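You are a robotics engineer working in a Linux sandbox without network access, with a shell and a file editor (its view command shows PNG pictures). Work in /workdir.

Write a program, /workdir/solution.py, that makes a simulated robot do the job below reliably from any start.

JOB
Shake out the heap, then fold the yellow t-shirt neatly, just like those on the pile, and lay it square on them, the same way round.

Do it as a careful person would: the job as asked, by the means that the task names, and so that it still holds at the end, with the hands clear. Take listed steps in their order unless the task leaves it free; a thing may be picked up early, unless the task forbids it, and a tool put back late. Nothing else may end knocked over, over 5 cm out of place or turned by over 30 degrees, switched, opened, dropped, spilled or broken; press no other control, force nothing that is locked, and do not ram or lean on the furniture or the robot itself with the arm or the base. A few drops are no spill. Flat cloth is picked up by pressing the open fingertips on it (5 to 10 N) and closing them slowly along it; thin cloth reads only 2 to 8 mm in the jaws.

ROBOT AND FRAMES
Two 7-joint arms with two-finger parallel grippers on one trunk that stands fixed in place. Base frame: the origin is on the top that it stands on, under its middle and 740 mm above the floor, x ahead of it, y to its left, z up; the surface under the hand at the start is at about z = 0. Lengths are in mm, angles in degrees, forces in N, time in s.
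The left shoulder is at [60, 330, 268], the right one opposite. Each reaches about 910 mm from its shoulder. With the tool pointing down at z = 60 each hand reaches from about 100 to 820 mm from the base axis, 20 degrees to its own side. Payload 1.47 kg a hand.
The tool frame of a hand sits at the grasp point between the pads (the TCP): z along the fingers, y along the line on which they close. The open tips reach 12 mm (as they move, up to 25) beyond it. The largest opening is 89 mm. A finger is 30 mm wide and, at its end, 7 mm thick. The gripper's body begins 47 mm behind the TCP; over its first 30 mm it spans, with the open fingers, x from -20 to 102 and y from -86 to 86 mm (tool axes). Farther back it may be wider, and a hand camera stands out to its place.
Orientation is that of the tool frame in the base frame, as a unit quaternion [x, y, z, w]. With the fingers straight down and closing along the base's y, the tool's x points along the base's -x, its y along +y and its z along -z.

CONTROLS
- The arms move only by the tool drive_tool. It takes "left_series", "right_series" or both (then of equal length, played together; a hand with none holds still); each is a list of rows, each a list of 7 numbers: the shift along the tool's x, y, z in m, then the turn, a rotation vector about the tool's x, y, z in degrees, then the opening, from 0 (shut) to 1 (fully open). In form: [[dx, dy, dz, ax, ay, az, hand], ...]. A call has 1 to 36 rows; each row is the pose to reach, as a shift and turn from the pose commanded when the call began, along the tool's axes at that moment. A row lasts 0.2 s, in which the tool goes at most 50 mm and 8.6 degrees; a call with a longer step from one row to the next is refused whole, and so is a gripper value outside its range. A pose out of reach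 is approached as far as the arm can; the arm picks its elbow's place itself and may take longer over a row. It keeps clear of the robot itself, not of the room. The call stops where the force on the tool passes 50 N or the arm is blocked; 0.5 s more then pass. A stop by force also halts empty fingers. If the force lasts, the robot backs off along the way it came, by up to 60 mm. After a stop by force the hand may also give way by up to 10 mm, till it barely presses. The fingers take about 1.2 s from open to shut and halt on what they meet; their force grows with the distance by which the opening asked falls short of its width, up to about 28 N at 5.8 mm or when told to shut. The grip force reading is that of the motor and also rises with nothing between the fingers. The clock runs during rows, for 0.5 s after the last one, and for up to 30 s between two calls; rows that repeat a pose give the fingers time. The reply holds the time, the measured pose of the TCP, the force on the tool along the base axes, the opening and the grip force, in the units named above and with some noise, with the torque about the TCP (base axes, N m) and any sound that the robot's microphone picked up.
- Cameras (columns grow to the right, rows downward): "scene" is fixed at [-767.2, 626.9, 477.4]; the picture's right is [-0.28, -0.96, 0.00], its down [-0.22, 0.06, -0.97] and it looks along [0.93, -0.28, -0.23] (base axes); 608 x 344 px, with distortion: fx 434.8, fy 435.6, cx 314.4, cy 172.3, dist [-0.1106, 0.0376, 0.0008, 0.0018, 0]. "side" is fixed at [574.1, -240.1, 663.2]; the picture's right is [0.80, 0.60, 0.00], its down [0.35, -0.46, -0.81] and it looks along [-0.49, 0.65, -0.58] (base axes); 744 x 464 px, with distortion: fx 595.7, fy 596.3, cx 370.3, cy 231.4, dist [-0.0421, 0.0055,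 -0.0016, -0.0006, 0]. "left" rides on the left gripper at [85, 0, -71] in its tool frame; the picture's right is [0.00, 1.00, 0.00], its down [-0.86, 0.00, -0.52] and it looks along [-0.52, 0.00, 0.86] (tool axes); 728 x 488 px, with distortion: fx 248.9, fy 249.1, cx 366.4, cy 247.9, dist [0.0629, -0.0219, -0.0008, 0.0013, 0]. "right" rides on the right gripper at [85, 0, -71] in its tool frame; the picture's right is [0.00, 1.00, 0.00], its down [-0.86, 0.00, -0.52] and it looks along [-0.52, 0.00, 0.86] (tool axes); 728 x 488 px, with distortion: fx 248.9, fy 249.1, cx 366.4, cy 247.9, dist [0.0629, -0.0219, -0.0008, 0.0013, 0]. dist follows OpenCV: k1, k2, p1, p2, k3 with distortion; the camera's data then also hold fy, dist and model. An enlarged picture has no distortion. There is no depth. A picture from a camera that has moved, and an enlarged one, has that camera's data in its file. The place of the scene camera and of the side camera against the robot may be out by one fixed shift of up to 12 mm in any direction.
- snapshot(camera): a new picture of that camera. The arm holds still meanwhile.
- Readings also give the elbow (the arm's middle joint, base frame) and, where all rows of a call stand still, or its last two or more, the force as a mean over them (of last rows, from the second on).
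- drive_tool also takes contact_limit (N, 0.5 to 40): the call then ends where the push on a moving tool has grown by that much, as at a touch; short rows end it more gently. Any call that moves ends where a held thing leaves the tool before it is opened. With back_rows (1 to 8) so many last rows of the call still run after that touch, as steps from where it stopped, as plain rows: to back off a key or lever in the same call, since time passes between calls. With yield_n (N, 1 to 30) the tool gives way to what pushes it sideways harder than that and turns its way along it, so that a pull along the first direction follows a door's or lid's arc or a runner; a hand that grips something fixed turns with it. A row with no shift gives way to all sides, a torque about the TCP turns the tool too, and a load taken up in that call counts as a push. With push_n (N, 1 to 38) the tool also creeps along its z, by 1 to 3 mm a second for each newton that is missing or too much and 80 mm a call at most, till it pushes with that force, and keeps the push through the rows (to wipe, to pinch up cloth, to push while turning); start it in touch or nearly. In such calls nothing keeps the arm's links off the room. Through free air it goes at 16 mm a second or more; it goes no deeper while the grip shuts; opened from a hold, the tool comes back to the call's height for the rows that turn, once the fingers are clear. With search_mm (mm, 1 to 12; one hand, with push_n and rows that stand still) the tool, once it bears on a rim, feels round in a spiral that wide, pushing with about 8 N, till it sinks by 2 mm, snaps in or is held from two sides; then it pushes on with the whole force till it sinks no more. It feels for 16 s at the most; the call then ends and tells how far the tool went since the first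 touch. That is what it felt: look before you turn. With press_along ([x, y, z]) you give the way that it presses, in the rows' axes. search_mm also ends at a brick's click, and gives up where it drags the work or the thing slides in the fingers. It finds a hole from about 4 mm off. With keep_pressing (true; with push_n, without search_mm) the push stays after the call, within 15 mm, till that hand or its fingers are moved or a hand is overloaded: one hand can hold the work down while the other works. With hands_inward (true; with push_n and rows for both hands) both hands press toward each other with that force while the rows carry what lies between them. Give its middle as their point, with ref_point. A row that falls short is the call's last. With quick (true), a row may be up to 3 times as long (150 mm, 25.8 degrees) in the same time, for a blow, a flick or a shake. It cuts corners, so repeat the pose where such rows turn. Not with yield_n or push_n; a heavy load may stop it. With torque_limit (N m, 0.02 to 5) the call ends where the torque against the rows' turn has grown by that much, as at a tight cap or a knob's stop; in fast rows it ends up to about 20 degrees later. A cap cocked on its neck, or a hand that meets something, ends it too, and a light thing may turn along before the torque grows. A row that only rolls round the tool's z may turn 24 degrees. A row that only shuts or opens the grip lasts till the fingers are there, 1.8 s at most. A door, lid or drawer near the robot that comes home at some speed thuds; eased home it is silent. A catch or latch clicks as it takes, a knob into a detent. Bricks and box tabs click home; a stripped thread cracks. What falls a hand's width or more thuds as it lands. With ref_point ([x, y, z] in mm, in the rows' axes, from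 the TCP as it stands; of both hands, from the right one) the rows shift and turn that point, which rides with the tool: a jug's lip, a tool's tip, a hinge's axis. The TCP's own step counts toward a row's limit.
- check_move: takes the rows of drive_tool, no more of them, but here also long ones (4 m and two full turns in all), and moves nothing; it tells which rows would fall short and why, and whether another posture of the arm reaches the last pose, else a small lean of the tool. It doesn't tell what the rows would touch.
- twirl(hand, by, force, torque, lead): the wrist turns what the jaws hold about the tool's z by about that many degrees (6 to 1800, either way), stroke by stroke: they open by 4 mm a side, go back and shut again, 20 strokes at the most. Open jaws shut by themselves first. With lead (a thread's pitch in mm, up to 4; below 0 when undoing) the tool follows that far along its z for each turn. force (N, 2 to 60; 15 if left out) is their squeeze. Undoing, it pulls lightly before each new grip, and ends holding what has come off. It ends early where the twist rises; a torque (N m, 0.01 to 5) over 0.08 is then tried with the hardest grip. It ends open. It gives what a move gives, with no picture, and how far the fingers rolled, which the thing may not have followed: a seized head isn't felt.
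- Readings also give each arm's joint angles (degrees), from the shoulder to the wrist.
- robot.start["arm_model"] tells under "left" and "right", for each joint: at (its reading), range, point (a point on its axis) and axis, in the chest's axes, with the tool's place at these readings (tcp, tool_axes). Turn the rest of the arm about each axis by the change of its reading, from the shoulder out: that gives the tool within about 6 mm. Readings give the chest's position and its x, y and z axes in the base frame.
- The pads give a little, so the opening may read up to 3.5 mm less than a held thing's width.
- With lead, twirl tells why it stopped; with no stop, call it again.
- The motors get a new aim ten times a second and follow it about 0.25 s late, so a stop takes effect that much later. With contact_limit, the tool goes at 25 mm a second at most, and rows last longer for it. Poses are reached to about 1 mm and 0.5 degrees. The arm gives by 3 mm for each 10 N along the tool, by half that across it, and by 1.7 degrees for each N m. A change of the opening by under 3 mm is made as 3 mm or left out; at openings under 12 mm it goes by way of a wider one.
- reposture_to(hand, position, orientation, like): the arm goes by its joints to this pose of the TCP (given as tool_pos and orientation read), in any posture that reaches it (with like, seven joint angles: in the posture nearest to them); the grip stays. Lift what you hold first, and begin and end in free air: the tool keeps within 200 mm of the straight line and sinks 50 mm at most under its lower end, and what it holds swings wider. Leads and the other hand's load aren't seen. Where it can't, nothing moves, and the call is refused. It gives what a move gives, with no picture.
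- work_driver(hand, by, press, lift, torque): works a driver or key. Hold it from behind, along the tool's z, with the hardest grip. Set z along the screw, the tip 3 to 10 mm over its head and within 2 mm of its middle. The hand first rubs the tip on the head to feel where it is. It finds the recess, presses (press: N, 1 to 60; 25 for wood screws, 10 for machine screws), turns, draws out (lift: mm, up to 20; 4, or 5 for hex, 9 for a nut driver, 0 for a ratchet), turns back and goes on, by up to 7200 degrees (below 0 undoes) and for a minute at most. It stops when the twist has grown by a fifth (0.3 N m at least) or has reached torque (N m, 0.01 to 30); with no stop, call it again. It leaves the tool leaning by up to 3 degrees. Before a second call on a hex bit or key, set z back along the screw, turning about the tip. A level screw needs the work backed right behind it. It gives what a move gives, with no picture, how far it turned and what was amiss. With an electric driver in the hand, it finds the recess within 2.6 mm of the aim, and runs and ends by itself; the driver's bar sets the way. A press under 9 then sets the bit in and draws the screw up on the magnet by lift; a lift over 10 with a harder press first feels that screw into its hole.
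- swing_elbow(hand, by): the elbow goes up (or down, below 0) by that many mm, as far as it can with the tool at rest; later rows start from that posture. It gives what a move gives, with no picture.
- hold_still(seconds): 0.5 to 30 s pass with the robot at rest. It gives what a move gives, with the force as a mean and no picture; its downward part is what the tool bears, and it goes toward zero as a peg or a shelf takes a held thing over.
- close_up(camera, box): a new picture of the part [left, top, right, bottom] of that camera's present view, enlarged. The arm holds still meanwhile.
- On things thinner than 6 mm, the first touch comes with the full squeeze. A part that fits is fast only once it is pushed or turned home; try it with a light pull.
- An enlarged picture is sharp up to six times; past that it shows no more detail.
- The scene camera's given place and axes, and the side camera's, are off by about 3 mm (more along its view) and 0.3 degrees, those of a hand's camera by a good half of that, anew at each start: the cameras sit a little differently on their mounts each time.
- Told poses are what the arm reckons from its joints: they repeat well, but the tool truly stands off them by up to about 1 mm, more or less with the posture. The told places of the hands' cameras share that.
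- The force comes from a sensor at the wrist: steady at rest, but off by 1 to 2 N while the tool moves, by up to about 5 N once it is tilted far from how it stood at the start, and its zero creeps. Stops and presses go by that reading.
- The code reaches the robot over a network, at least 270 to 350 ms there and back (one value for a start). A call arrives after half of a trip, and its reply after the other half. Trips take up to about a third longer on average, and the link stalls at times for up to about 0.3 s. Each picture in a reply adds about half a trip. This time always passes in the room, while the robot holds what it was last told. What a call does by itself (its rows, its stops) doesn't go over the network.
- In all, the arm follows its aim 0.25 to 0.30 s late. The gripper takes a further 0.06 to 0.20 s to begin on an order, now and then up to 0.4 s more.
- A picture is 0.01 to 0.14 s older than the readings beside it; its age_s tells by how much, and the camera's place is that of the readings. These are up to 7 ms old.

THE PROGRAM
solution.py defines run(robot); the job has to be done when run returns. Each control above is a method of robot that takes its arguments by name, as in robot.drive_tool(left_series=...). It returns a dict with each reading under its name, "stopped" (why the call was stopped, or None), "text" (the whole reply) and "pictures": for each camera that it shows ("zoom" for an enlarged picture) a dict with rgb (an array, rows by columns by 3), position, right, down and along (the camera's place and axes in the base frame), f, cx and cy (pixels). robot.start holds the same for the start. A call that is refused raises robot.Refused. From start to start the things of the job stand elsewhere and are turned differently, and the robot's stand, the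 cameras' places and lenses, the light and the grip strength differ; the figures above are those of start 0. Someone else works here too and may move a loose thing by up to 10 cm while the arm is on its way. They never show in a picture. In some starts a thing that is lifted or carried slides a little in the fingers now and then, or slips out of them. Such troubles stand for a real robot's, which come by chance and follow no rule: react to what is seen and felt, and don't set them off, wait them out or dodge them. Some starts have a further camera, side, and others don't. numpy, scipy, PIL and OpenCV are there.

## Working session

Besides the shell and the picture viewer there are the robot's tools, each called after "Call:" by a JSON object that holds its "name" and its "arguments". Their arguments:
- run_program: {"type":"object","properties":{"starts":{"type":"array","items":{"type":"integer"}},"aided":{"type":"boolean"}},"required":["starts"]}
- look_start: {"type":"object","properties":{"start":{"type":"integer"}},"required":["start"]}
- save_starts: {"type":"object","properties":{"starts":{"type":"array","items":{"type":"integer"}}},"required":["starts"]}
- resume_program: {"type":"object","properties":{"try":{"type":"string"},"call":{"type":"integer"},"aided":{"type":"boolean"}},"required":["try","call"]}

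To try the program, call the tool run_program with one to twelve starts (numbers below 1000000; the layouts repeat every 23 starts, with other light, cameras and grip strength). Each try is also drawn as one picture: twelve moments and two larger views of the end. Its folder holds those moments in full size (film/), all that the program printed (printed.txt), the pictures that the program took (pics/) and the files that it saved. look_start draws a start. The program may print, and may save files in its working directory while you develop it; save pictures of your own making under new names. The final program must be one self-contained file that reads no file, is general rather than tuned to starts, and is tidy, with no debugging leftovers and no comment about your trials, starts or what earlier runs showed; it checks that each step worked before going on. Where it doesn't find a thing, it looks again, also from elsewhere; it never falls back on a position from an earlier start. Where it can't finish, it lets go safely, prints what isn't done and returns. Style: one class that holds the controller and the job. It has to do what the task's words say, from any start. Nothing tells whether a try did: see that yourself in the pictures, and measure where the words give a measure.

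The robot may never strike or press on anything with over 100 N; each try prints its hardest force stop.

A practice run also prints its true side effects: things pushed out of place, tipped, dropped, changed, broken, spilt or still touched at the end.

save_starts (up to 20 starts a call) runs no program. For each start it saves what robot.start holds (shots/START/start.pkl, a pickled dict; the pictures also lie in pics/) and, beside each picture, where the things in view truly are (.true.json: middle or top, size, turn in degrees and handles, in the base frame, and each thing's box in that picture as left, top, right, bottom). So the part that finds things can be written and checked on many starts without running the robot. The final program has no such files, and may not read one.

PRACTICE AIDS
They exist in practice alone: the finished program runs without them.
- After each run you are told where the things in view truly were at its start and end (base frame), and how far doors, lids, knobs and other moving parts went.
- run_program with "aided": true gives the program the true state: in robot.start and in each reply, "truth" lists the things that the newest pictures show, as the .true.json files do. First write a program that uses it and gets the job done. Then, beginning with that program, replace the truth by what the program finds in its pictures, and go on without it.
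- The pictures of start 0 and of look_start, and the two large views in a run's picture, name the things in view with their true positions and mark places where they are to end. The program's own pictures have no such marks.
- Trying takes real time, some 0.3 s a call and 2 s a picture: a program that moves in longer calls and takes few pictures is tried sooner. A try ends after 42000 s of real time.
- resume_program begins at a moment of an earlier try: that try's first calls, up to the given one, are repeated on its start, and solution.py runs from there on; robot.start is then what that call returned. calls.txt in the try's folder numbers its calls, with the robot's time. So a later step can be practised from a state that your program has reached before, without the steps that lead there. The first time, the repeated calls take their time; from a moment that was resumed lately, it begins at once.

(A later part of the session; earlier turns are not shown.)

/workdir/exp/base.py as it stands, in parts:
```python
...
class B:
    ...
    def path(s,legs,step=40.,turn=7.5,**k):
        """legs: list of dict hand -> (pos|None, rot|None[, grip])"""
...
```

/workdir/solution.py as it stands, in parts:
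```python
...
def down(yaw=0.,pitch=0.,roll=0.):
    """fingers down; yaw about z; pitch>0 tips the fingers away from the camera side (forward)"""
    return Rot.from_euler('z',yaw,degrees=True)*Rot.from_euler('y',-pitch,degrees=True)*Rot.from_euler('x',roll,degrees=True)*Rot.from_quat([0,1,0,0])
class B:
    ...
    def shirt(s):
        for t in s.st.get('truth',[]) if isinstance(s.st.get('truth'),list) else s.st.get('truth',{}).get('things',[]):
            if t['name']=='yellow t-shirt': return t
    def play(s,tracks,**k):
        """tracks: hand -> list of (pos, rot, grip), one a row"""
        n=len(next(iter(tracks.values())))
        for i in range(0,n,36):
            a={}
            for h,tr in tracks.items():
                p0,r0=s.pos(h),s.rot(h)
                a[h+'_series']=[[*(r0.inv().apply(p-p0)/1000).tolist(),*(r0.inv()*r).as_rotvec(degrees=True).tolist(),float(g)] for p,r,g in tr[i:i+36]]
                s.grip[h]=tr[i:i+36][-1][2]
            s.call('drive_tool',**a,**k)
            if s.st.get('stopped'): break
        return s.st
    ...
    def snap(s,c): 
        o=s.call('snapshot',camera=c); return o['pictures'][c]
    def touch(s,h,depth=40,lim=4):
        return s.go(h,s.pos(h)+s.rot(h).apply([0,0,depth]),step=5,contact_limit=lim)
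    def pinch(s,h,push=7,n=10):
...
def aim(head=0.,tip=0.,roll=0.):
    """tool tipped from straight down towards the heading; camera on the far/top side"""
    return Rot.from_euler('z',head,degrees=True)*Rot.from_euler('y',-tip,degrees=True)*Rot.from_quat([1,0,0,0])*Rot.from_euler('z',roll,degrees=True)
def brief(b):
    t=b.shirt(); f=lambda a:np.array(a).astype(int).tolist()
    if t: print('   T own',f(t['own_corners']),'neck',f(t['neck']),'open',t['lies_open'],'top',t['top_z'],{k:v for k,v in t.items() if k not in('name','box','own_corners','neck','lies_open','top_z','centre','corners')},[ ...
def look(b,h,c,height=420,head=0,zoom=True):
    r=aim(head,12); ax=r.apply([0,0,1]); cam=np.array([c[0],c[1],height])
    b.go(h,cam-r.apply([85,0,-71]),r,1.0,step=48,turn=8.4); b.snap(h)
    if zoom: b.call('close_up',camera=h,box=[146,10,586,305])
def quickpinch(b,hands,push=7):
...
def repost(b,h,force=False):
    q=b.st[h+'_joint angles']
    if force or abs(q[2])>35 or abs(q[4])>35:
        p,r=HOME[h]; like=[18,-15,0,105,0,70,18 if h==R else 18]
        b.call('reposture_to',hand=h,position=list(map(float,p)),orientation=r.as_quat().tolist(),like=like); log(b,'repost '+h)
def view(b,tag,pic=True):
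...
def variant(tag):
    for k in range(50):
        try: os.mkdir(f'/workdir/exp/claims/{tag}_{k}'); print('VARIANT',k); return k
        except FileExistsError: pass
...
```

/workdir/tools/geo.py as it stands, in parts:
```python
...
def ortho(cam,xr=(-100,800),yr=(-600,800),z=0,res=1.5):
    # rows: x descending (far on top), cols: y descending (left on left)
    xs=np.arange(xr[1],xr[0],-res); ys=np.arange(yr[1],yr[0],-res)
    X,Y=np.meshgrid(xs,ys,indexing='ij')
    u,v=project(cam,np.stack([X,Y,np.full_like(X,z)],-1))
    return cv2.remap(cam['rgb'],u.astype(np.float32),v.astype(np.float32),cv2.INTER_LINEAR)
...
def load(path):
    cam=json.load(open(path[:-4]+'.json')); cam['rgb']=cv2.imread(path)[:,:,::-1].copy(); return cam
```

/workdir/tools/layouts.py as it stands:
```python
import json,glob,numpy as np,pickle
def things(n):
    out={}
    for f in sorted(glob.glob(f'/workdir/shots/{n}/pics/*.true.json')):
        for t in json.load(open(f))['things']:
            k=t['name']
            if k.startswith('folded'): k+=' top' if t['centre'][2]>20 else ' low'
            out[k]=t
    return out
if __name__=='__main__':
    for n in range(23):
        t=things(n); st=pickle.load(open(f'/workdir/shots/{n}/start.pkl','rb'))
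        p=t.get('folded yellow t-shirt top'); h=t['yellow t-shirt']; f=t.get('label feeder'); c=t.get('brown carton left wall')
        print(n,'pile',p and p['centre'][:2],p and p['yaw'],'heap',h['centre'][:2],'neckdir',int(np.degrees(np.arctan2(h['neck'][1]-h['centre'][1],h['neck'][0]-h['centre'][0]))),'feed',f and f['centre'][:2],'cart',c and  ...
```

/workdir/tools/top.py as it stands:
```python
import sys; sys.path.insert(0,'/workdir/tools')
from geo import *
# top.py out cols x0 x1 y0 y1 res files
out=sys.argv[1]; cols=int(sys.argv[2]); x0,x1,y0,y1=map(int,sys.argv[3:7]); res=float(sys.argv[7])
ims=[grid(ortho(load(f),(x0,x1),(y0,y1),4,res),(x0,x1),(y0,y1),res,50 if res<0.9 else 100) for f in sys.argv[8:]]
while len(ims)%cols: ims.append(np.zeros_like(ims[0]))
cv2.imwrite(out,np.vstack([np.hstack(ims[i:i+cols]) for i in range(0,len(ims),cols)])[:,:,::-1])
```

View /workdir/viz/s.png

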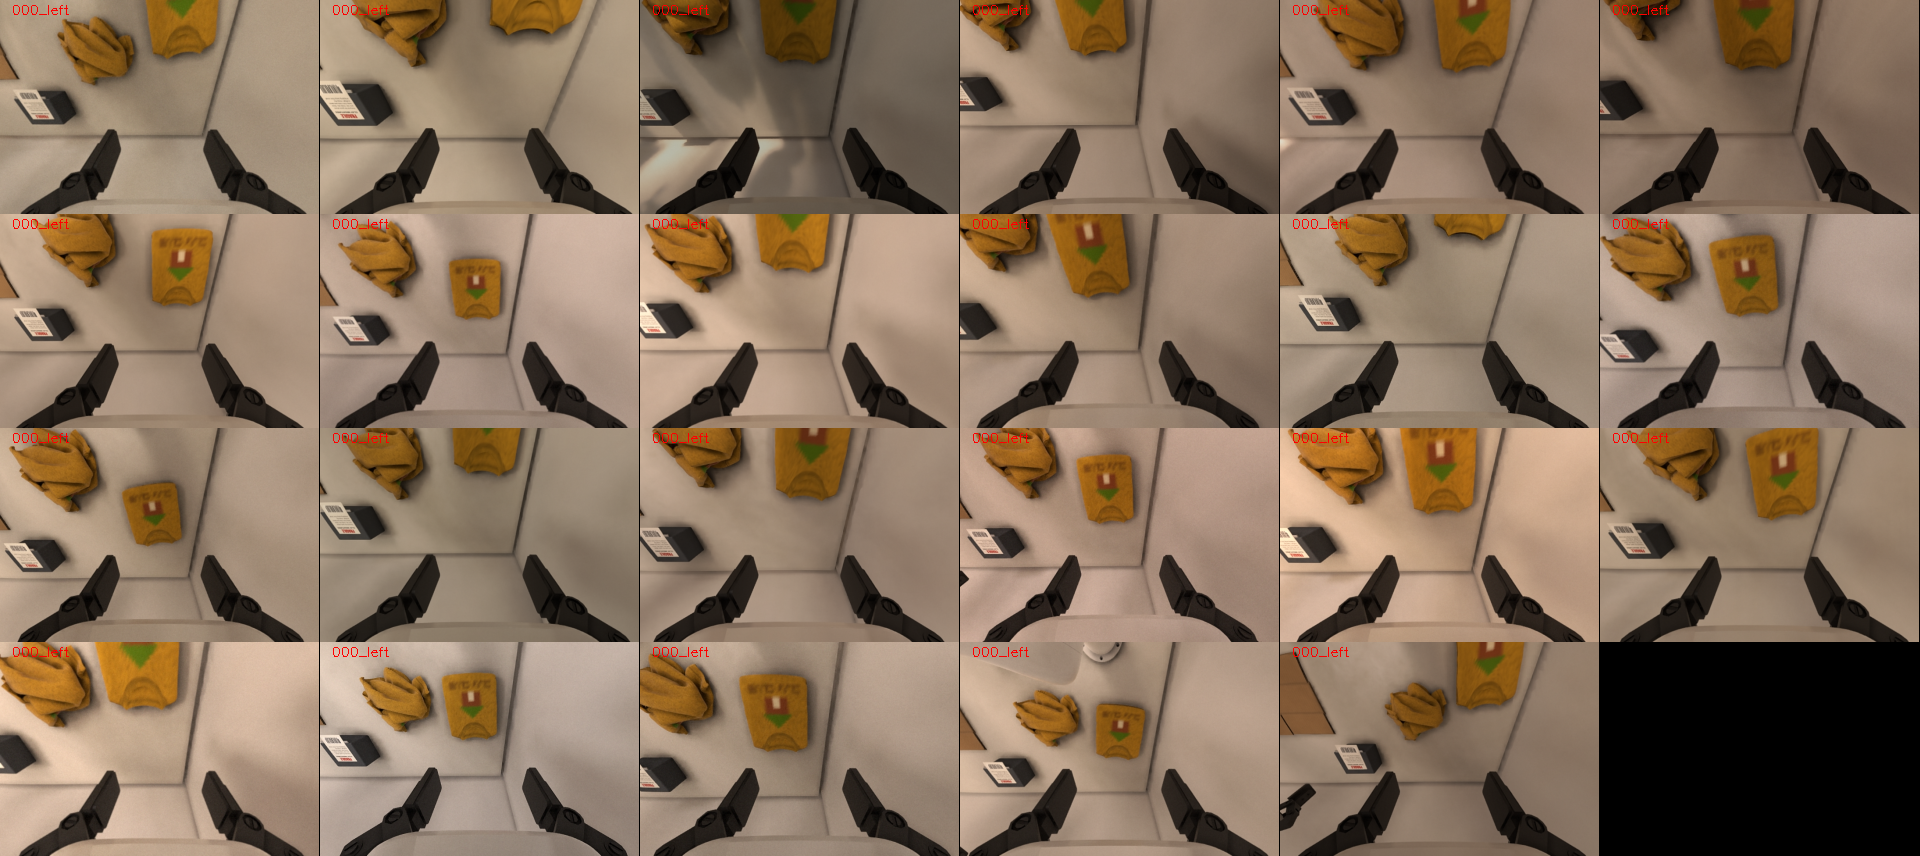

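```bash
cd /workdir && python3 -c "
import pickle
st=pickle.load(open('shots/7/start.pkl','rb'))
print(st['arm_model']['left']['range']); print([k for k in st]); print(st['pictures']['left'].keys())
"; python3 tools/top.py viz/t.png 3 100 720 -100 600 1.1 runs/006_start7/pics/078_zoom.png runs/010_start7/pics/097_zoom.png runs/015_start7/pics/132_zoom.png runs/018_start7/pics/160_zoom.png $(ls runs/025_start7/pics/*zoom.png); cat runs/010_start7/pics/097_zoom.json; tail -12 runs/025_start7/printed.txt | cut -c1-200
```

```text
[[-175.0, 175.0], [-116.0, 118.0], [-175.0, 175.0], [-3.0, 181.0], [-175.0, 175.0], [-95.0, 178.0], [-175.0, 175.0]]
['stopped', 'text', 'time_s', 'left_tool_pos', 'left_orientation', 'left_contact_force', 'left_moment', 'left_gripper_width', 'left_grasp_force', 'left_joint angles', 'left_elbow', 'right_tool_pos', 'right_orientation', 'right_contact_force', 'right_moment', 'right_gripper_width', 'right_grasp_force', 'right_joint angles', 'right_elbow', 'chest position', 'chest axes', 'pictures', 'arm_model']
dict_keys(['position', 'right', 'down', 'along', 'f', 'cx', 'cy', 'fy', 'dist', 'model', 'age_s', 'rgb'])
{"position": [469.6, 229.5, 487.5], "right": [0.0005, -1.0, -0.0016], "down": [-0.9454, -0.001, 0.3258], "along": [-0.3258, 0.0013, -0.9454], "f": 423.0, "cx": 365.7, "cy": 388.5, "age_s": 0.019}[4 268s r54] pinch l[400,303,31]F10 w9.2 r[407,110,32]F8 w6.8 l[12,2,-12,154,36,27,-29] r[31,30,18,118,20,23,16]
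[5 270s r86] up l[392,306,88]F4 w8.4 r[407,105,86]F4 w6.8 l[9,-11,-12,156,21,37,-15] r[25,22,23,120,27,27,11]
[8 273s r131] up l[394,305,172]F4 w8.4 r[410,102,169]F4 w6.8 l[6,-23,-10,150,14,54,-7] r[20,13,26,120,33,37,8]
   T [[442,288,131],[470,156,112],[428,109,159],[428,248,130]] neck [489,204,84] open 0.28 top 173.0 box [[329,86],[517,125],[472,333],[298,304]]
[11 277s r201] over l[362,570,173]F5 w8.4 r[350,369,168]F5 w6.8 l[-10,-13,-28,139,-7,54,-36] r[50,42,20,84,20,22,40]
[17 282s r321] placed l[363,567,80]F5 w8.0 r[350,368,74]F5 w6.8 l[-10,-2,-28,148,-9,31,-34] r[49,52,23,84,22,13,34]
   T [[408,556,47],[422,421,52],[370,374,65],[390,517,51]] neck [453,461,43] open 0.3 top 83.0 box [[275,366],[468,384],[444,594],[259,584]]
[25 298s r539] pile l[380,401,400]F0 w88.8 r[560,40,300]F0 w88.8 l[-13,-35,-1,123,2,83,-14] r[-12,41,45,77,35,78,-102]
   T [[409,556,48],[422,422,52],[369,373,59],[390,516,51]] neck [453,461,43] open 0.31 top 86.0 box [[274,365],[469,385],[448,590],[255,583]]
```

View /workdir/viz/t.png

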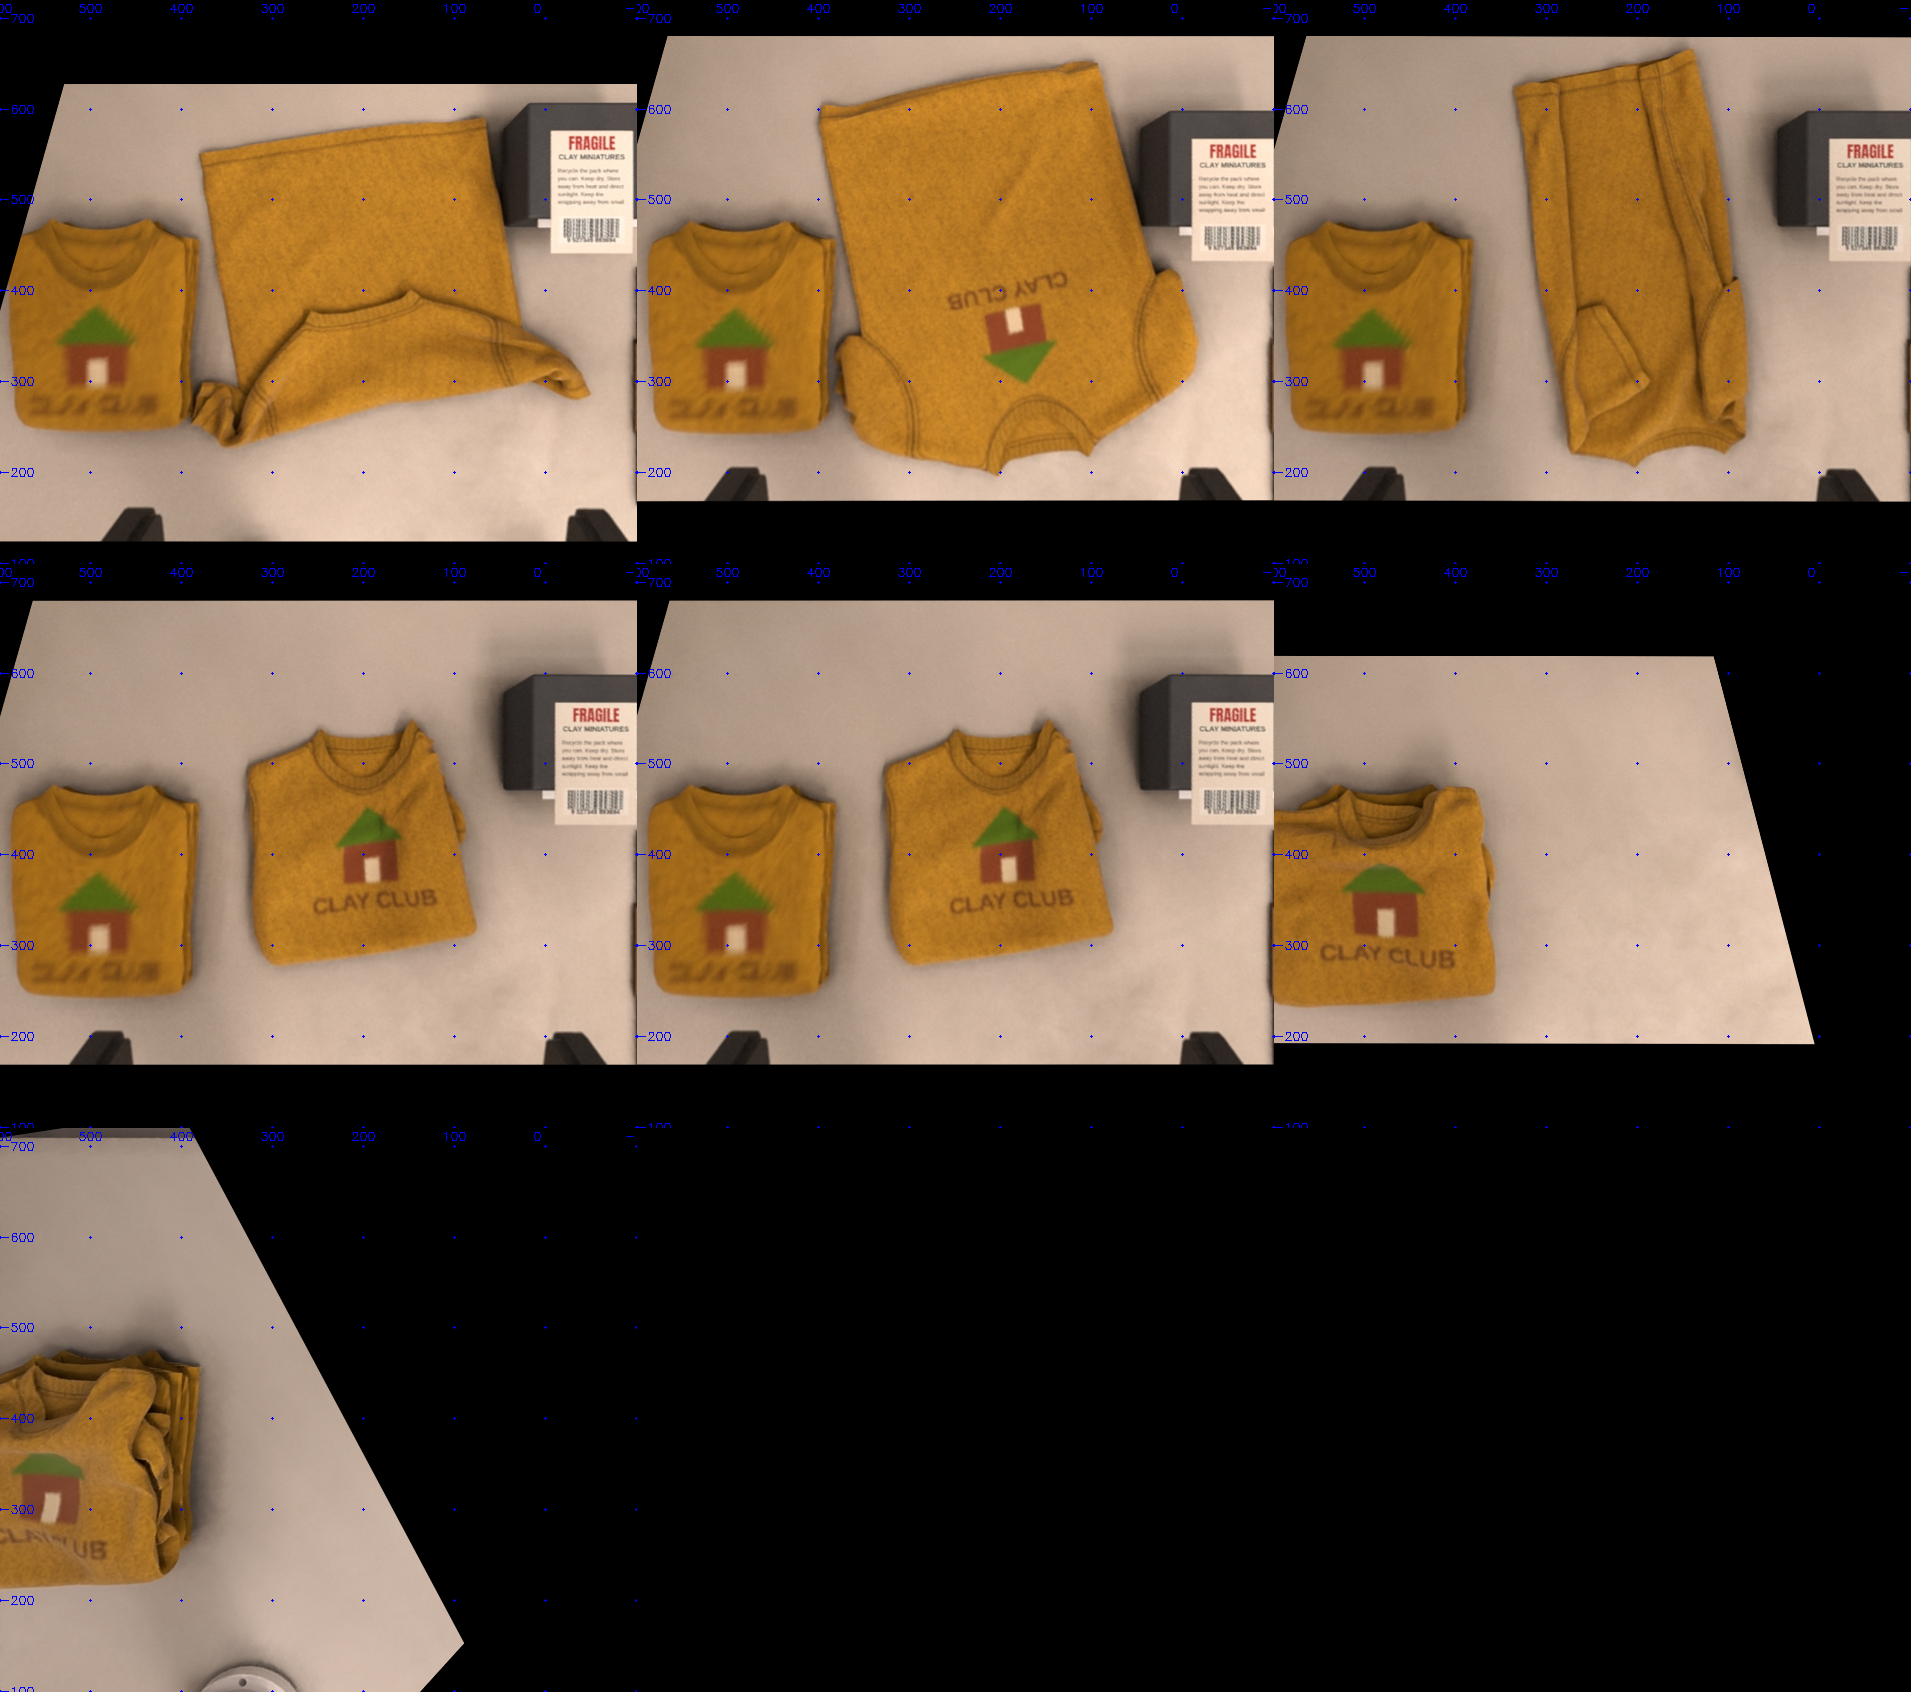

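```bash
cd /workdir && cat > /tmp/edge.py <<'E'
import sys,pickle; sys.path.insert(0,'/workdir/tools')
from geo import *
from layouts import things
from scipy.ndimage import grey_closing
ims=[]
for n in list(range(26))+[46,47]:
    st=pickle.load(open(f'/workdir/shots/{n}/start.pkl','rb')); c=st['pictures']['left']
    ye=things(n)['label feeder']['centre'][1]+640
    im=ortho(c,(200,800),(200,850),0,1.0); g=im.astype(np.float32).mean(2); g[g<1]=np.nan
    xs=np.arange(800,200,-1.); ys=np.arange(850,200,-1.)
    px=np.nanmedian(g[:,(ys>250)&(ys<500)],1); py=np.nanmedian(g[(xs>350)&(xs<650)],0)
    def val(p):
        p=np.nan_to_num(p,nan=np.nanmax(p)); return 1-p/grey_closing(p,41)
    a,b=val(px),val(py); a[xs<600]=0; b[ys<ye-40]=0
    i,j=a.argmax(),b.argmax()
    def near(v,i):
        k=i
        while v[k]>v[i]/2: k+=1
        m=i
        while v[m]>v[i]/2: m-=1
        return k,m
    k,m=near(a,i); k2,m2=near(b,j)
    print(n,'far',xs[k],xs[m],round(float(a[i]),2),'left',ys[k2]-ye,ys[m2]-ye,round(float(b[j]),2),'pile d',ye-things(n)['folded yellow t-shirt top']['centre'][1])
    if n<8: ims.append(cv2.resize(im,None,fx=.6,fy=.6))
cv2.imwrite('/workdir/viz/t.png',np.vstack([np.hstack(ims[:4]),np.hstack(ims[4:8])])[:,:,::-1])
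E
python3 /tmp/edge.py 2>&1 | grep -v Warn
```

```text
  px=np.nanmedian(g[:,(ys>250)&(ys<500)],1); py=np.nanmedian(g[(xs>350)&(xs<650)],0)
0 far 711.0 732.0 0.24 left 1.0 16.0 0.47 pile d 156.0
1 far 708.0 727.0 0.29 left 2.0 20.0 0.31 pile d 149.0
2 far 707.0 722.0 0.37 left -4.0 10.0 0.54 pile d 141.0
3 far 710.0 729.0 0.29 left -5.0 13.0 0.52 pile d 154.0
4 far 711.0 732.0 0.22 left -6.0 10.0 0.39 pile d 153.0
5 far 705.0 724.0 0.21 left -2.0 12.0 0.48 pile d 152.0
6 far 711.0 735.0 0.27 left -3.0 10.0 0.49 pile d 129.0
7 far 709.0 731.0 0.18 left -2.0 13.0 0.59 pile d 156.0
8 far 711.0 736.0 0.24 left 0.0 15.0 0.6 pile d 149.0
9 far 704.0 725.0 0.27 left -6.0 11.0 0.5 pile d 156.0
10 far 704.0 725.0 0.3 left -1.0 12.0 0.46 pile d 146.0
11 far 704.0 728.0 0.18 left -3.0 13.0 0.54 pile d 155.0
12 far 705.0 729.0 0.25 left -4.0 10.0 0.52 pile d 167.0
13 far 708.0 730.0 0.27 left -3.0 11.0 0.62 pile d 146.0
14 far 708.0 728.0 0.19 left -2.0 13.0 0.38 pile d 145.0
15 far 704.0 722.0 0.21 left -7.0 9.0 0.5 pile d 160.0
16 far 702.0 724.0 0.27 left -4.0 9.0 0.53 pile d 149.0
17 far 712.0 734.0 0.28 left 2.0 13.0 0.49 pile d 156.0
18 far 708.0 726.0 0.23 left -1.0 15.0 0.56 pile d 150.0
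19 far 703.0 723.0 0.25 left -3.0 13.0 0.5 pile d 140.0
20 far 712.0 733.0 0.26 left -1.0 16.0 0.51 pile d 159.0
21 far 708.0 732.0 0.19 left -1.0 14.0 0.49 pile d 151.0
22 far 714.0 737.0 0.23 left -2.0 15.0 0.35 pile d 157.0
23 far 711.0 732.0 0.25 left -1.0 13.0 0.52 pile d 156.0
24 far 707.0 725.0 0.33 left -8.0 4.0 0.43 pile d 150.0
25 far 708.0 731.0 0.23 left -1.0 13.0 0.54 pile d 140.0
46 far 705.0 729.0 0.27 left -2.0 11.0 0.51 pile d 156.0
47 far 704.0 727.0 0.27 left -7.0 5.0 0.41 pile d 150.0
```

View /workdir/viz/t.png

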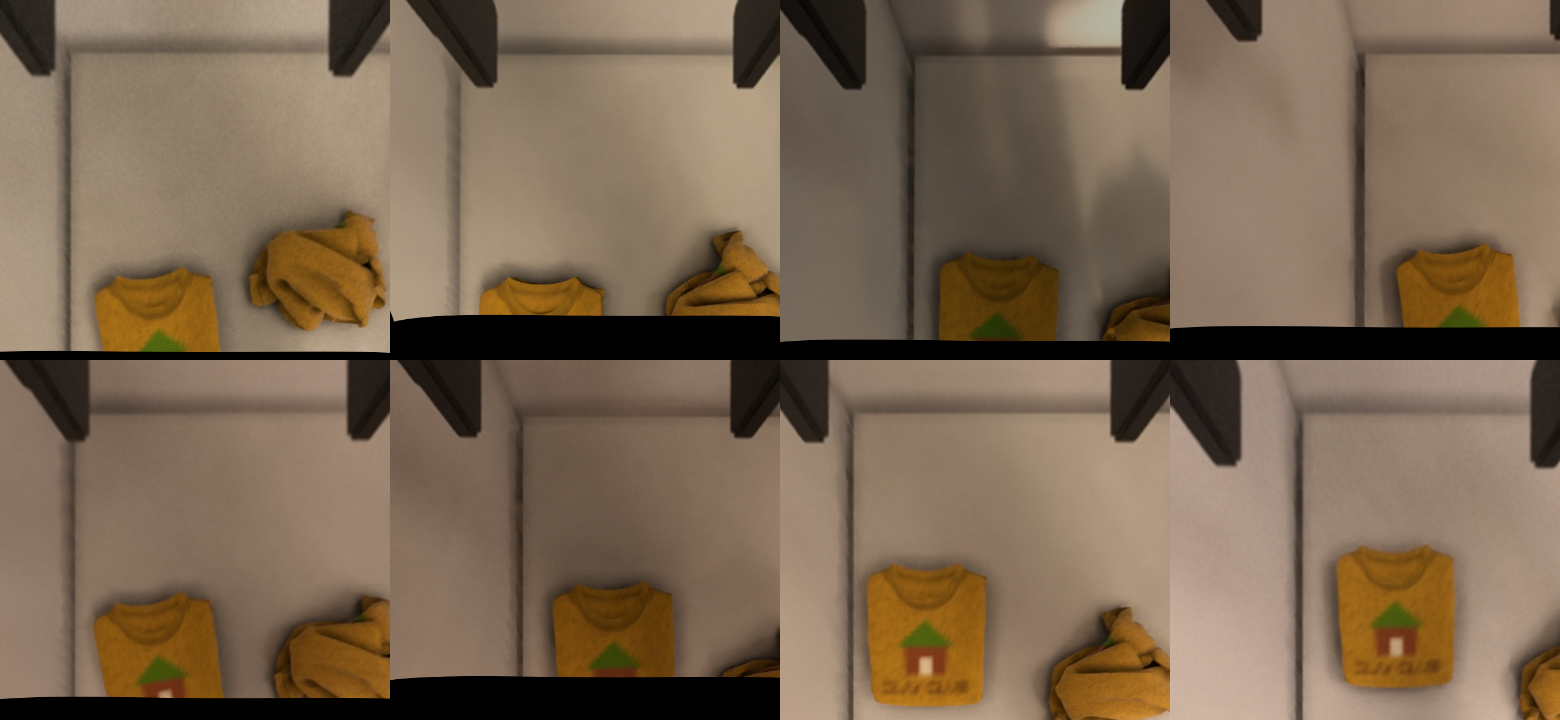

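```bash
mkdir -p /workdir/src && cd /workdir && cat > src/core.py <<'E'
"""Shake out a t-shirt, fold it like those on the pile and lay it on them.

Lengths are in mm, angles in degrees. A frame is (x, y, heading) on the table, with u along
the heading and v to its left. A box is (frame, half sizes, height). A hand is placed by its
fingertips, by the heading of its camera's side and by its lean: the way and the angle by
which the fingers tip from straight down.
"""
import itertools

import cv2
import numpy as np
from scipy.ndimage import grey_closing
from scipy.spatial.transform import Rotation

LEFT, RIGHT = HANDS = "left", "right"
SIDE = {LEFT: 1, RIGHT: -1}
OTHER = {LEFT: RIGHT, RIGHT: LEFT}

# The robot.
SHOULDER = {hand: np.array([60.0, 330.0 * SIDE[hand], 268.0]) for hand in HANDS}
UPPER_ARM, FOREARM, WRIST_OFFSET, WRIST_TO_TIP, TCP_TO_TIP = 298.0, 351.0, 76.0, 270.0, 23.0
FULL_OPENING = 89.0
EMPTY_OPENING = 0.8
PARK = {LEFT: (340, 370, 330), RIGHT: (350, -300, 300)}
# Spheres that cover a hand: x, y, z from the fingertips, radius, and y per mm of opening.
HAND_SPHERES = np.array([
    (0, 5, -18, 16, 0.5), (0, -5, -18, 16, -0.5), (0, 24, -70, 20, 0.5), (0, -24, -70, 20, -0.5),
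    (84, 0, -88, 24, 0), (-52, 0, -122, 28, 0), (-52, 0, -150, 28, 0), (0, 0, -100, 40, 0),
    (0, 0, -145, 42, 0), (0, 0, -190, 50, 0), (0, 0, -235, 55, 0), (0, 0, -280, 55, 0)])
FINGERS, HAND_PARTS = 2, len(HAND_SPHERES)
RADII = np.r_[HAND_SPHERES[:, 3], 60, 55, 55, 55, 65, 60, 60, 65, 65, 65]
LEANS = np.array([lean for lean in itertools.product(range(-65, 66, 5), repeat=2)
                  if np.hypot(*lean) <= 66], float)

# A t-shirt, roughly; the folds go by what is measured.
SHIRT_LENGTH, HEM_WIDTH, SLEEVE_SPAN = 415.0, 315.0, 470.0

# Top views have one pixel to the mm: column and row are x and y from this corner.
MAP_CORNER, MAP_SIZE = np.array([0, -400]), (820, 1250)


def heading(angle):
    return np.array([np.cos(np.radians(angle)), np.sin(np.radians(angle))])


def bearing(vector):
    return float(np.degrees(np.arctan2(vector[1], vector[0])))


def wrap(angle):
    return (angle + 180) % 360 - 180


def length(vectors):
    return np.linalg.norm(vectors, axis=-1)


def to_base(frame, points):
    return frame[:2] + np.asarray(points) @ [heading(frame[2]), heading(frame[2] + 90)]


def to_frame(frame, points):
    return (np.asarray(points) - frame[:2]) @ np.c_[heading(frame[2]), heading(frame[2] + 90)]


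def spot(frame, u, v, z):
    return np.append(to_base(frame, (u, v)), z)


def box_gap(box, points):
    """Distance of 3D points from a box that stands on the table; below zero inside it."""
    frame, half, height = box
    beyond = np.concatenate([np.abs(to_frame(frame, points[..., :2])) - half,
                             points[..., 2:] - height], axis=-1)
    return length(np.maximum(beyond, 0)) + np.minimum(beyond.max(axis=-1), 0)


def tool_rotation(lean, camera):
    tipping = np.asarray(lean, float) @ [[0, -1, 0], [1, 0, 0]]
    upright = Rotation.from_euler("xz", [180, camera], degrees=True)
    return Rotation.from_rotvec(tipping, degrees=True) * upright


class ShirtFolder:
    class Setback(Exception):
        """A step did not come out as it should."""

    def __init__(self, robot):
        self.robot = robot
        self.state = robot.start
        self.opening = {hand: self.width(hand) for hand in HANDS}
        self.aim = {hand: (np.zeros(2), 0.0) for hand in HANDS}
        self.held = set()
        self.table_end = np.array([np.inf, np.inf])
        self.obstacles = []
        self.pile = self.pile_print = self.site = None
        self.shirt = self.outline = self.shirt_print = None

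    # ---------------------------------------------------------------- arm model

    def width(self, hand):
        return self.state[hand + "_gripper_width"]

    def pose(self, hand):
        rotation = Rotation.from_quat(self.state[hand + "_orientation"])
        return self.state[hand + "_tool_pos"] + rotation.apply([0, 0, TCP_TO_TIP]), rotation

    def tip(self, hand):
        return self.pose(hand)[0]

    def spheres(self, hand, tip, rotation):
        """Centres of the spheres round hand and arm (elbow up), and the wrist's distance."""
        axes = rotation.as_matrix().reshape(-1, 3, 3)
        local = HAND_SPHERES[:, :3] + np.outer(HAND_SPHERES[:, 4] * self.opening[hand], [0, 1, 0])
        parts = np.reshape(tip, (-1, 1, 3)) + np.einsum("nij,kj->nki", axes, local)
        along = axes[:, :, 2]
        flange = tip - WRIST_TO_TIP * along - SHOULDER[hand]
        radial = flange * [1, 1, 0] / length(flange[:, :2])[:, None]
        outward = radial - along * (radial * along).sum(axis=1, keepdims=True)
        wrist = flange - WRIST_OFFSET * outward / length(outward)[:, None]
        reach = length(wrist)[:, None]
        upward = (wrist * radial).sum(axis=1, keepdims=True) * [0, 0, 1] - wrist[:, 2:] * radial
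        share = np.clip((UPPER_ARM**2 - FOREARM**2 + reach**2) / (2 * reach), -UPPER_ARM, UPPER_ARM)
        elbow = (share * wrist + np.sqrt(UPPER_ARM**2 - share**2) * upward) / reach
        arm = [wrist + part * (elbow - wrist) for part in (0, 0.25, 0.5, 0.75, 1)]
        arm += [elbow * part for part in (0.67, 0.33, 0)]
        arm += [np.broadcast_to([0, 0, drop], elbow.shape) for drop in (-100, -200)]
        return np.concatenate([parts, SHOULDER[hand] + np.stack(arm, axis=1)], axis=1), reach[:, 0]

    def room_gaps(self, centres):
        """How far each sphere is from the walls, the table and the things on it."""
        gaps = (self.table_end - centres[..., :2]).min(axis=-1)
        gaps[:, FINGERS:] = np.minimum(gaps[:, FINGERS:], centres[:, FINGERS:, 2])
        for box in self.obstacles:
            gaps = np.minimum(gaps, box_gap(box, centres))
        if self.pile is not None:
            gaps[:, FINGERS:] = np.minimum(gaps, box_gap(self.pile, centres))[:, FINGERS:]
        return gaps - RADII

    def choose_lean(self, hand, goal, other=None, level=False):
        """The lean nearest to the goal's that is in reach and clear of all, and its cost."""
        tip, wish, camera = goal
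        leans = wish + LEANS
        centres, reach = self.spheres(hand, tip, tool_rotation(leans, camera))
        own = length(centres[:, FINGERS:HAND_PARTS, None] - centres[:, None, -4:])
        own = (own - RADII[-4:]).min(axis=2) - RADII[FINGERS:HAND_PARTS]
        lack = np.maximum(8 - self.room_gaps(centres), 0).sum(axis=1)
        lack += np.maximum(10 - own, 0).sum(axis=1) / 2
        lack += 2 * np.maximum(reach - 628, 0) + np.maximum(175 - reach, 0)
        if other is not None:
            apart = length(centres[:, :-4, None] - other) - RADII - RADII[:-4, None]
            lack += np.maximum(20 - apart.min(axis=(1, 2)), 0)
        cost = length(LEANS) + 3 * lack + 5 * np.maximum(length(leans) - 70, 0)
        if level:
            cost += 2 * np.abs(leans @ heading(camera + 90))
        best = cost.argmin()
        return leans[best], cost[best]

    def plan(self, goals, level=False):
        """Poses for goals {hand: (tip, wished lean, camera)} that suit each other."""
        poses = {hand: self.pose(hand) for hand in HANDS if hand not in goals}
        for hand in list(goals) if len(goals) == 1 else (LEFT, RIGHT, LEFT):
            other = poses.get(OTHER[hand])
            if other is not None:
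                other = self.spheres(OTHER[hand], *other)[0][0]
            lean, _ = self.choose_lean(hand, goals[hand], other, level)
            poses[hand] = goals[hand][0], tool_rotation(lean, goals[hand][2])
        return {hand: poses[hand] for hand in goals}

    @staticmethod
    def posture(hand, tip, rotation):
        """Joint angles that reach a pose with the elbow up and the arm in one plane."""
        along = rotation.apply([0, 0, 1])
        flange = tip - WRIST_TO_TIP * along - SHOULDER[hand]
        way = bearing(flange)
        pitch = bearing((-along[2], along[:2] @ heading(way)))
        wrist = (length(flange[:2]), flange[2]) - WRIST_OFFSET * heading(pitch)
        bend = (wrist @ wrist - UPPER_ARM**2 - FOREARM**2) / (2 * UPPER_ARM * FOREARM)
        bend = np.degrees(np.arccos(np.clip(bend, -1, 1)))
        shoulder = bearing(wrist[::-1]) - bearing((UPPER_ARM, 0) + FOREARM * heading(bend)) - 10
        elbow = bend + 23
        roll = bearing((tool_rotation(pitch * heading(way), way).inv() * rotation).apply([1, 0, 0]))
        side = SIDE[hand]
        angles = -side * way, shoulder, 0, elbow, 0, 180 - pitch - shoulder - elbow, -side * roll
        return [float(angle) for angle in angles]

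    # ---------------------------------------------------------------- moving

    def call(self, control, **arguments):
        try:
            reply = getattr(self.robot, control)(**arguments)
        except self.robot.Refused as refusal:
            raise self.Setback(f"{control} was refused: {refusal}") from None
        if "left_tool_pos" in reply:
            self.state = reply
        for hand in sorted(self.held):
            if self.width(hand) < EMPTY_OPENING:
                raise self.Setback(f"the cloth slipped from the {hand} hand")
        return reply

    def glide(self, stops, pace=45.0, **options):
        """Go straight through stops {hand: (tip, rotation, opening)}; True if a touch ended it."""
        poses = {hand: self.pose(hand) for hand in stops[0]}
        rows = []
        for stop in stops:
            turns = {hand: (poses[hand][1].inv() * stop[hand][1]).as_rotvec() for hand in stop}
            count = max(max(length(stop[hand][0] - poses[hand][0]) / pace,
                            np.degrees(length(turns[hand])) / 8) for hand in stop)
            for part in np.linspace(0, 1, max(int(np.ceil(count)), 1) + 1)[1:]:
                rows.append({hand: (tip + part * (stop[hand][0] - tip),
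                                    rotation * Rotation.from_rotvec(part * turns[hand]),
                                    stop[hand][2]) for hand, (tip, rotation) in poses.items()})
            poses = {hand: stop[hand][:2] for hand in stop}
        self.guard(rows)
        for first in range(0, len(rows), 36):
            part = rows[first:first + 36]
            series = {hand + "_series": self.series(hand, part) for hand in poses}
            self.opening.update({hand: part[-1][hand][2] for hand in poses})
            stopped = self.call("drive_tool", **series, **options)["stopped"]
            if stopped and "contact_limit" in options:
                return True
            if stopped:
                raise self.Setback(stopped)
            for hand in poses:
                if "push_n" not in options and length(self.tip(hand) - part[-1][hand][0]) > 15:
                    raise self.Setback(f"the {hand} hand fell short")
        return False

    def series(self, hand, rows):
        start = np.array(self.state[hand + "_tool_pos"])
        back = self.pose(hand)[1].inv()
        return [[*(back.apply(tip - rotation.apply([0, 0, TCP_TO_TIP]) - start) / 1000).tolist(),
                 *(back * rotation).as_rotvec(degrees=True).tolist(),
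                 float(np.clip(opening / FULL_OPENING, 0, 1))]
                for tip, rotation, opening in (row[hand] for row in rows)]

    def guard(self, rows):
        """Refuse rows that would take a hand into a wall, the table or a thing on it."""
        for hand in rows[0]:
            tips, rotations = zip(self.pose(hand), *(row[hand][:2] for row in rows))
            centres, _ = self.spheres(hand, np.array(tips), Rotation.concatenate(rotations))
            gaps = self.room_gaps(centres)[:, :HAND_PARTS].min(axis=1)
            if gaps.min() < min(gaps[0] - 2, -8):
                raise self.Setback(f"no room for the {hand} hand")

    def goal(self, hand, tip, lean=(0, 0), camera=None):
        camera = self.aim[hand][1] if camera is None else camera
        return np.array(tip, float), np.array(lean, float), float(camera)

    def move(self, *stops, pace=45.0, **options):
        """Go through stops {hand: (tip[, lean[, camera]])}, leaning the hands as they need."""
        last = {hand: (self.tip(hand), *self.aim[hand]) for hand in stops[0]}
        poses = []
        for stop in stops:
            goals = {hand: self.goal(hand, *stop[hand]) for hand in stop}
            count = max(max(length(goals[hand][0] - last[hand][0]) / 130,
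                            abs(goals[hand][2] - last[hand][2]) / 45) for hand in stop)
            for part in np.linspace(0, 1, max(int(np.ceil(count)), 1) + 1)[1:]:
                between = {hand: [a + part * (b - a) for a, b in zip(last[hand], goals[hand])]
                           for hand in stop}
                poses.append({hand: (*pose, self.opening[hand])
                              for hand, pose in self.plan(between).items()})
            self.aim.update({hand: goal[1:] for hand, goal in goals.items()})
            last = goals
        return self.glide(poses, pace, **options)

    def nudge(self, *shifts, opening=None, pace=45.0, **options):
        """Go through shifts {hand: vector} from where the hands are, without turning them."""
        stops = [{hand: (self.tip(hand) + vector, self.pose(hand)[1],
                         self.opening[hand] if opening is None else opening)
                  for hand, vector in shift.items()} for shift in shifts]
        return self.glide(stops, pace, **options)

    def travel(self, goals):
        """Take empty hands through free air to goals, which also straightens their arms."""
        for hand, (tip, rotation) in self.plan(goals).items():
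            now, turned = self.pose(hand)
            if length(tip - now) < 3 and (turned.inv() * rotation).magnitude() < 0.03:
                continue
            self.call("reposture_to", hand=hand, orientation=rotation.as_quat().tolist(),
                      position=(tip - rotation.apply([0, 0, TCP_TO_TIP])).tolist(),
                      like=self.posture(hand, tip, rotation))
            self.aim[hand] = goals[hand][1:]
            if length(self.tip(hand) - tip) > 15:
                raise self.Setback(f"the {hand} hand fell short")

    def park(self, hand):
        self.travel({hand: self.goal(hand, PARK[hand], camera=0)})

    def free_air(self, point, height):
        """A place near the point where a hand can turn as it likes."""
        return np.append(np.minimum(point[:2], self.table_end - (190, 160)), height)

    # ---------------------------------------------------------------- handling cloth

    def choose_grip(self, hand, point, cameras, lean=(0, 0)):
        """The goal at a point with the camera heading that leaves the hand most at ease."""
        outward = bearing(point[:2] - SHOULDER[hand][:2])
        goals = [self.goal(hand, point, lean, camera) for camera in cameras
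                 if abs(camera - outward) < 150]
        if not goals:
            raise self.Setback(f"the {hand} hand cannot turn that far")
        return min(goals, key=lambda goal: self.choose_lean(hand, goal, level=True)[1]
                   + abs(goal[2] - cameras[0]) / 15)

    def pinch(self, grips, opening=40.0, slide=None):
        """Press the open fingertips on the cloth at grips {hand: goal} and close them on it."""
        hands = [hand for hand in HANDS if hand in grips]
        self.travel({hand: (self.free_air(grips[hand][0], 190), *grips[hand][1:])
                     for hand in hands})
        self.opening.update({hand: opening for hand in hands})
        poses = self.plan(grips, level=True)
        self.move({hand: (grips[hand][0] + (0, 0, 95), *grips[hand][1:]) for hand in hands})
        for attempt in range(3):
            stop = {}
            for hand in hands:
                tip, rotation = poses[hand]
                corner = np.abs(rotation.as_matrix()[2, :2]) @ (12, opening / 2 + 5)
                stop[hand] = tip + (0, 0, 7 + corner), rotation, opening
            self.glide([stop], pace=30)
            shut = [{hand: (self.tip(hand) + part * (slide[hand] if slide else np.zeros(3)),
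                            poses[hand][1], opening * (1 - part)) for hand in hands}
                    for part in (0, 1)]
            self.glide(shut, push_n=8)
            self.held.update(hand for hand in hands if self.width(hand) >= EMPTY_OPENING)
            hands = [hand for hand in hands if hand not in self.held]
            if not hands:
                return
            opening += 10
            self.nudge({hand: (0, 0, 20) for hand in hands})
            self.nudge({hand: (0, 0, 0) for hand in hands}, opening=opening)
        raise self.Setback("the fingers closed on nothing")

    def release(self, ways=None, opening=22.0):
        """Let the cloth go, slip the fingers off it along ways {hand: 2D} and rise."""
        hands = sorted(self.held)
        self.held.clear()
        ways = {hand: np.append(ways[hand] if ways else (0, 0), 0) for hand in hands}
        self.nudge({hand: (0, 0, 0) for hand in hands}, opening=opening)
        self.nudge({hand: 18 * ways[hand] + (0, 0, 14) for hand in hands},
                   {hand: 22 * ways[hand] + (0, 0, 45) for hand in hands}, pace=20)
        self.rise(hands)

    def rise(self, hands):
        self.move({hand: (self.tip(hand) + (0, 0, 70), self.aim[hand][0] / 2) for hand in hands})
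        self.opening.update({hand: FULL_OPENING for hand in hands})
        self.move({hand: (self.free_air(self.tip(hand), max(self.tip(hand)[2], 190)),)
                   for hand in hands})

    def shake(self):
        beats = [{hand: (0, 0, z) for hand in sorted(self.held)} for z in (-70, -70, 0, 0) * 2]
        self.nudge(*beats, pace=140, quick=True)

    def stretch(self, most):
        """Draw the hands apart until the cloth is taut or spans the most; return its span."""
        across = self.tip(LEFT) - self.tip(RIGHT)
        span = length(across)
        if span > most - 8:
            return span
        shift = {hand: SIDE[hand] * across / span * (most - span) / 2 for hand in HANDS}
        taut = self.nudge(shift, contact_limit=3)
        return length(self.tip(LEFT) - self.tip(RIGHT)) - 12 * taut

    def set_down(self):
        """After a setback: lay what is still held on the free table and open both hands."""
        self.held = {hand for hand in self.held if self.width(hand) >= EMPTY_OPENING}
        carrier = min(self.held, default=None)
        idle = [hand for hand in HANDS if hand != carrier]
        self.held -= set(idle)
        self.nudge({hand: (0, 0, 0) for hand in idle}, opening=30)
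        self.rise(idle)
        if carrier:
            self.park(idle[0])
            self.move({carrier: (self.free_air(self.tip(carrier), 450),)},
                      {carrier: (spot(self.site, 280, 0, 450), (0, 0), 0)},
                      {carrier: (spot(self.site, 60, -50, 40),)})
            self.release()

    # ---------------------------------------------------------------- seeing

    def photograph(self, x, y, box=(126, 4, 606, 330)):
        """A picture taken by the left hand from above (x, y)."""
        self.park(RIGHT)
        self.travel({LEFT: self.goal(LEFT, (x - 62, y, 380), (12, 0), 0)})
        if self.width(LEFT) < FULL_OPENING - 5:
            self.nudge({LEFT: (0, 0, 0)}, opening=FULL_OPENING)
        picture = self.call("close_up", camera=LEFT, box=list(box))["pictures"]["zoom"]
        rgb = cv2.GaussianBlur(picture["rgb"].astype(np.float32), (0, 0), 0.8) + 1
        plain = rgb[rgb[..., 2] > 0.7 * rgb[..., 1]]
        picture["balanced"] = rgb / np.median(plain, axis=0)
        return picture

    @staticmethod
    def top_view(picture, height):
        """Colours (the table's being 1) on the level plane at that height; 0 where unseen."""
        lens = [[picture["f"], 0, picture["cx"]], [0, picture["f"], picture["cy"]], [0, 0, 1]]
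        axes = np.array([picture["right"], picture["down"], picture["along"]])
        plane = np.c_[np.eye(3)[:, :2], np.append(MAP_CORNER, height) - picture["position"]]
        return cv2.warpPerspective(picture["balanced"], lens @ axes @ plane, MAP_SIZE,
                                   flags=cv2.INTER_LINEAR | cv2.WARP_INVERSE_MAP)

    @staticmethod
    def blobs(mask, least, neck=3):
        """Outlines of the patches of at least that area, parted at narrow necks; largest first."""
        kernel = cv2.getStructuringElement(cv2.MORPH_ELLIPSE, (neck, neck))
        mask = cv2.morphologyEx(mask.astype(np.uint8), cv2.MORPH_OPEN, kernel)
        contours, _ = cv2.findContours(mask, cv2.RETR_EXTERNAL, cv2.CHAIN_APPROX_NONE)
        return [contour[:, 0] + MAP_CORNER.astype(np.int32)
                for contour in sorted(contours, key=cv2.contourArea, reverse=True)
                if cv2.contourArea(contour) >= least]

    @staticmethod
    def paint(*outlines):
        mask = np.zeros(MAP_SIZE[::-1], np.uint8)
        for outline in outlines:
            cv2.fillPoly(mask, [np.round(outline - MAP_CORNER).astype(np.int32)], 1)
        return mask > 0

    @staticmethod
    def pixels(mask):
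        return np.argwhere(mask)[:, ::-1] + MAP_CORNER

    def cloth_mask(self, view):
        red, green, blue = np.moveaxis(view, -1, 0)
        yellow = (blue < 0.52 * green) & (red < 1.75 * green) & (green > 0.08)
        return self.paint(*self.blobs(yellow, 300))

    def find_prints(self, view):
        """Frames of the house prints in a view, each heading from walls to roof."""
        red, green, _ = np.moveaxis(view, -1, 0)
        cloth = self.cloth_mask(view)
        roofs, walls = ([self.pixels(self.paint(cv2.convexHull(blob)[:, 0])).mean(axis=0)
                         for blob in self.blobs(cloth & ink, 700)]
                        for ink in (red < 0.95 * green, red > 1.65 * green))
        return [np.append((roof + wall) / 2, bearing(roof - wall))
                for roof in roofs for wall in walls if length(roof - wall) < 60]

    def print_near(self, picture, height, point, radius):
        near = [mark for mark in self.find_prints(self.top_view(picture, height))
                if length(mark[:2] - point[:2]) < radius]
        return min(near, key=lambda mark: length(mark[:2] - point[:2]), default=None)

    @staticmethod
    def edge(points, stations, side):
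        """The second coordinate of an outline's edge on one side, at values of the first."""
        return side * np.array([(side * points[np.abs(points[:, 0] - station) < 1.5, 1])
                                .max(initial=-1e3) for station in stations])

    @staticmethod
    def rectangle(outline, way):
        """Frame and half sizes of the tightest rectangle, heading as near as it can that way."""
        angle = cv2.minAreaRect(outline.astype(np.float32))[2]
        frame = np.array([0, 0, way + (angle - way + 45) % 90 - 45])
        points = to_frame(frame, outline)
        low, high = points.min(axis=0), points.max(axis=0)
        return np.append(to_base(frame, (low + high) / 2), frame[2]), (high - low) / 2

    def find_table_end(self, view):
        """The far and the left edge of the table, from the dark gap before each wall."""
        grey = np.where(self.cloth_mask(view), 0, view.mean(axis=2))
        x0, y0 = -MAP_CORNER
        bands = grey[y0 + 150:y0 + 480].T, grey[:, x0 + 350:x0 + 650]
        ends = []
        for band, offset, nearest in zip(bands, (x0, y0), (600, 480)):
            profile = np.array([np.median(line[line > 0.1]) if (line > 0.1).mean() > 0.2 else 9
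                                for line in band[offset + nearest:]])
            depth = np.where(profile < 9, 1 - profile / grey_closing(profile, 41), 0)
            if depth.max() < 0.08:
                raise self.Setback("the table's edges were not found")
            ends.append(nearest + np.flatnonzero(depth > 0.8 * depth.max()).mean())
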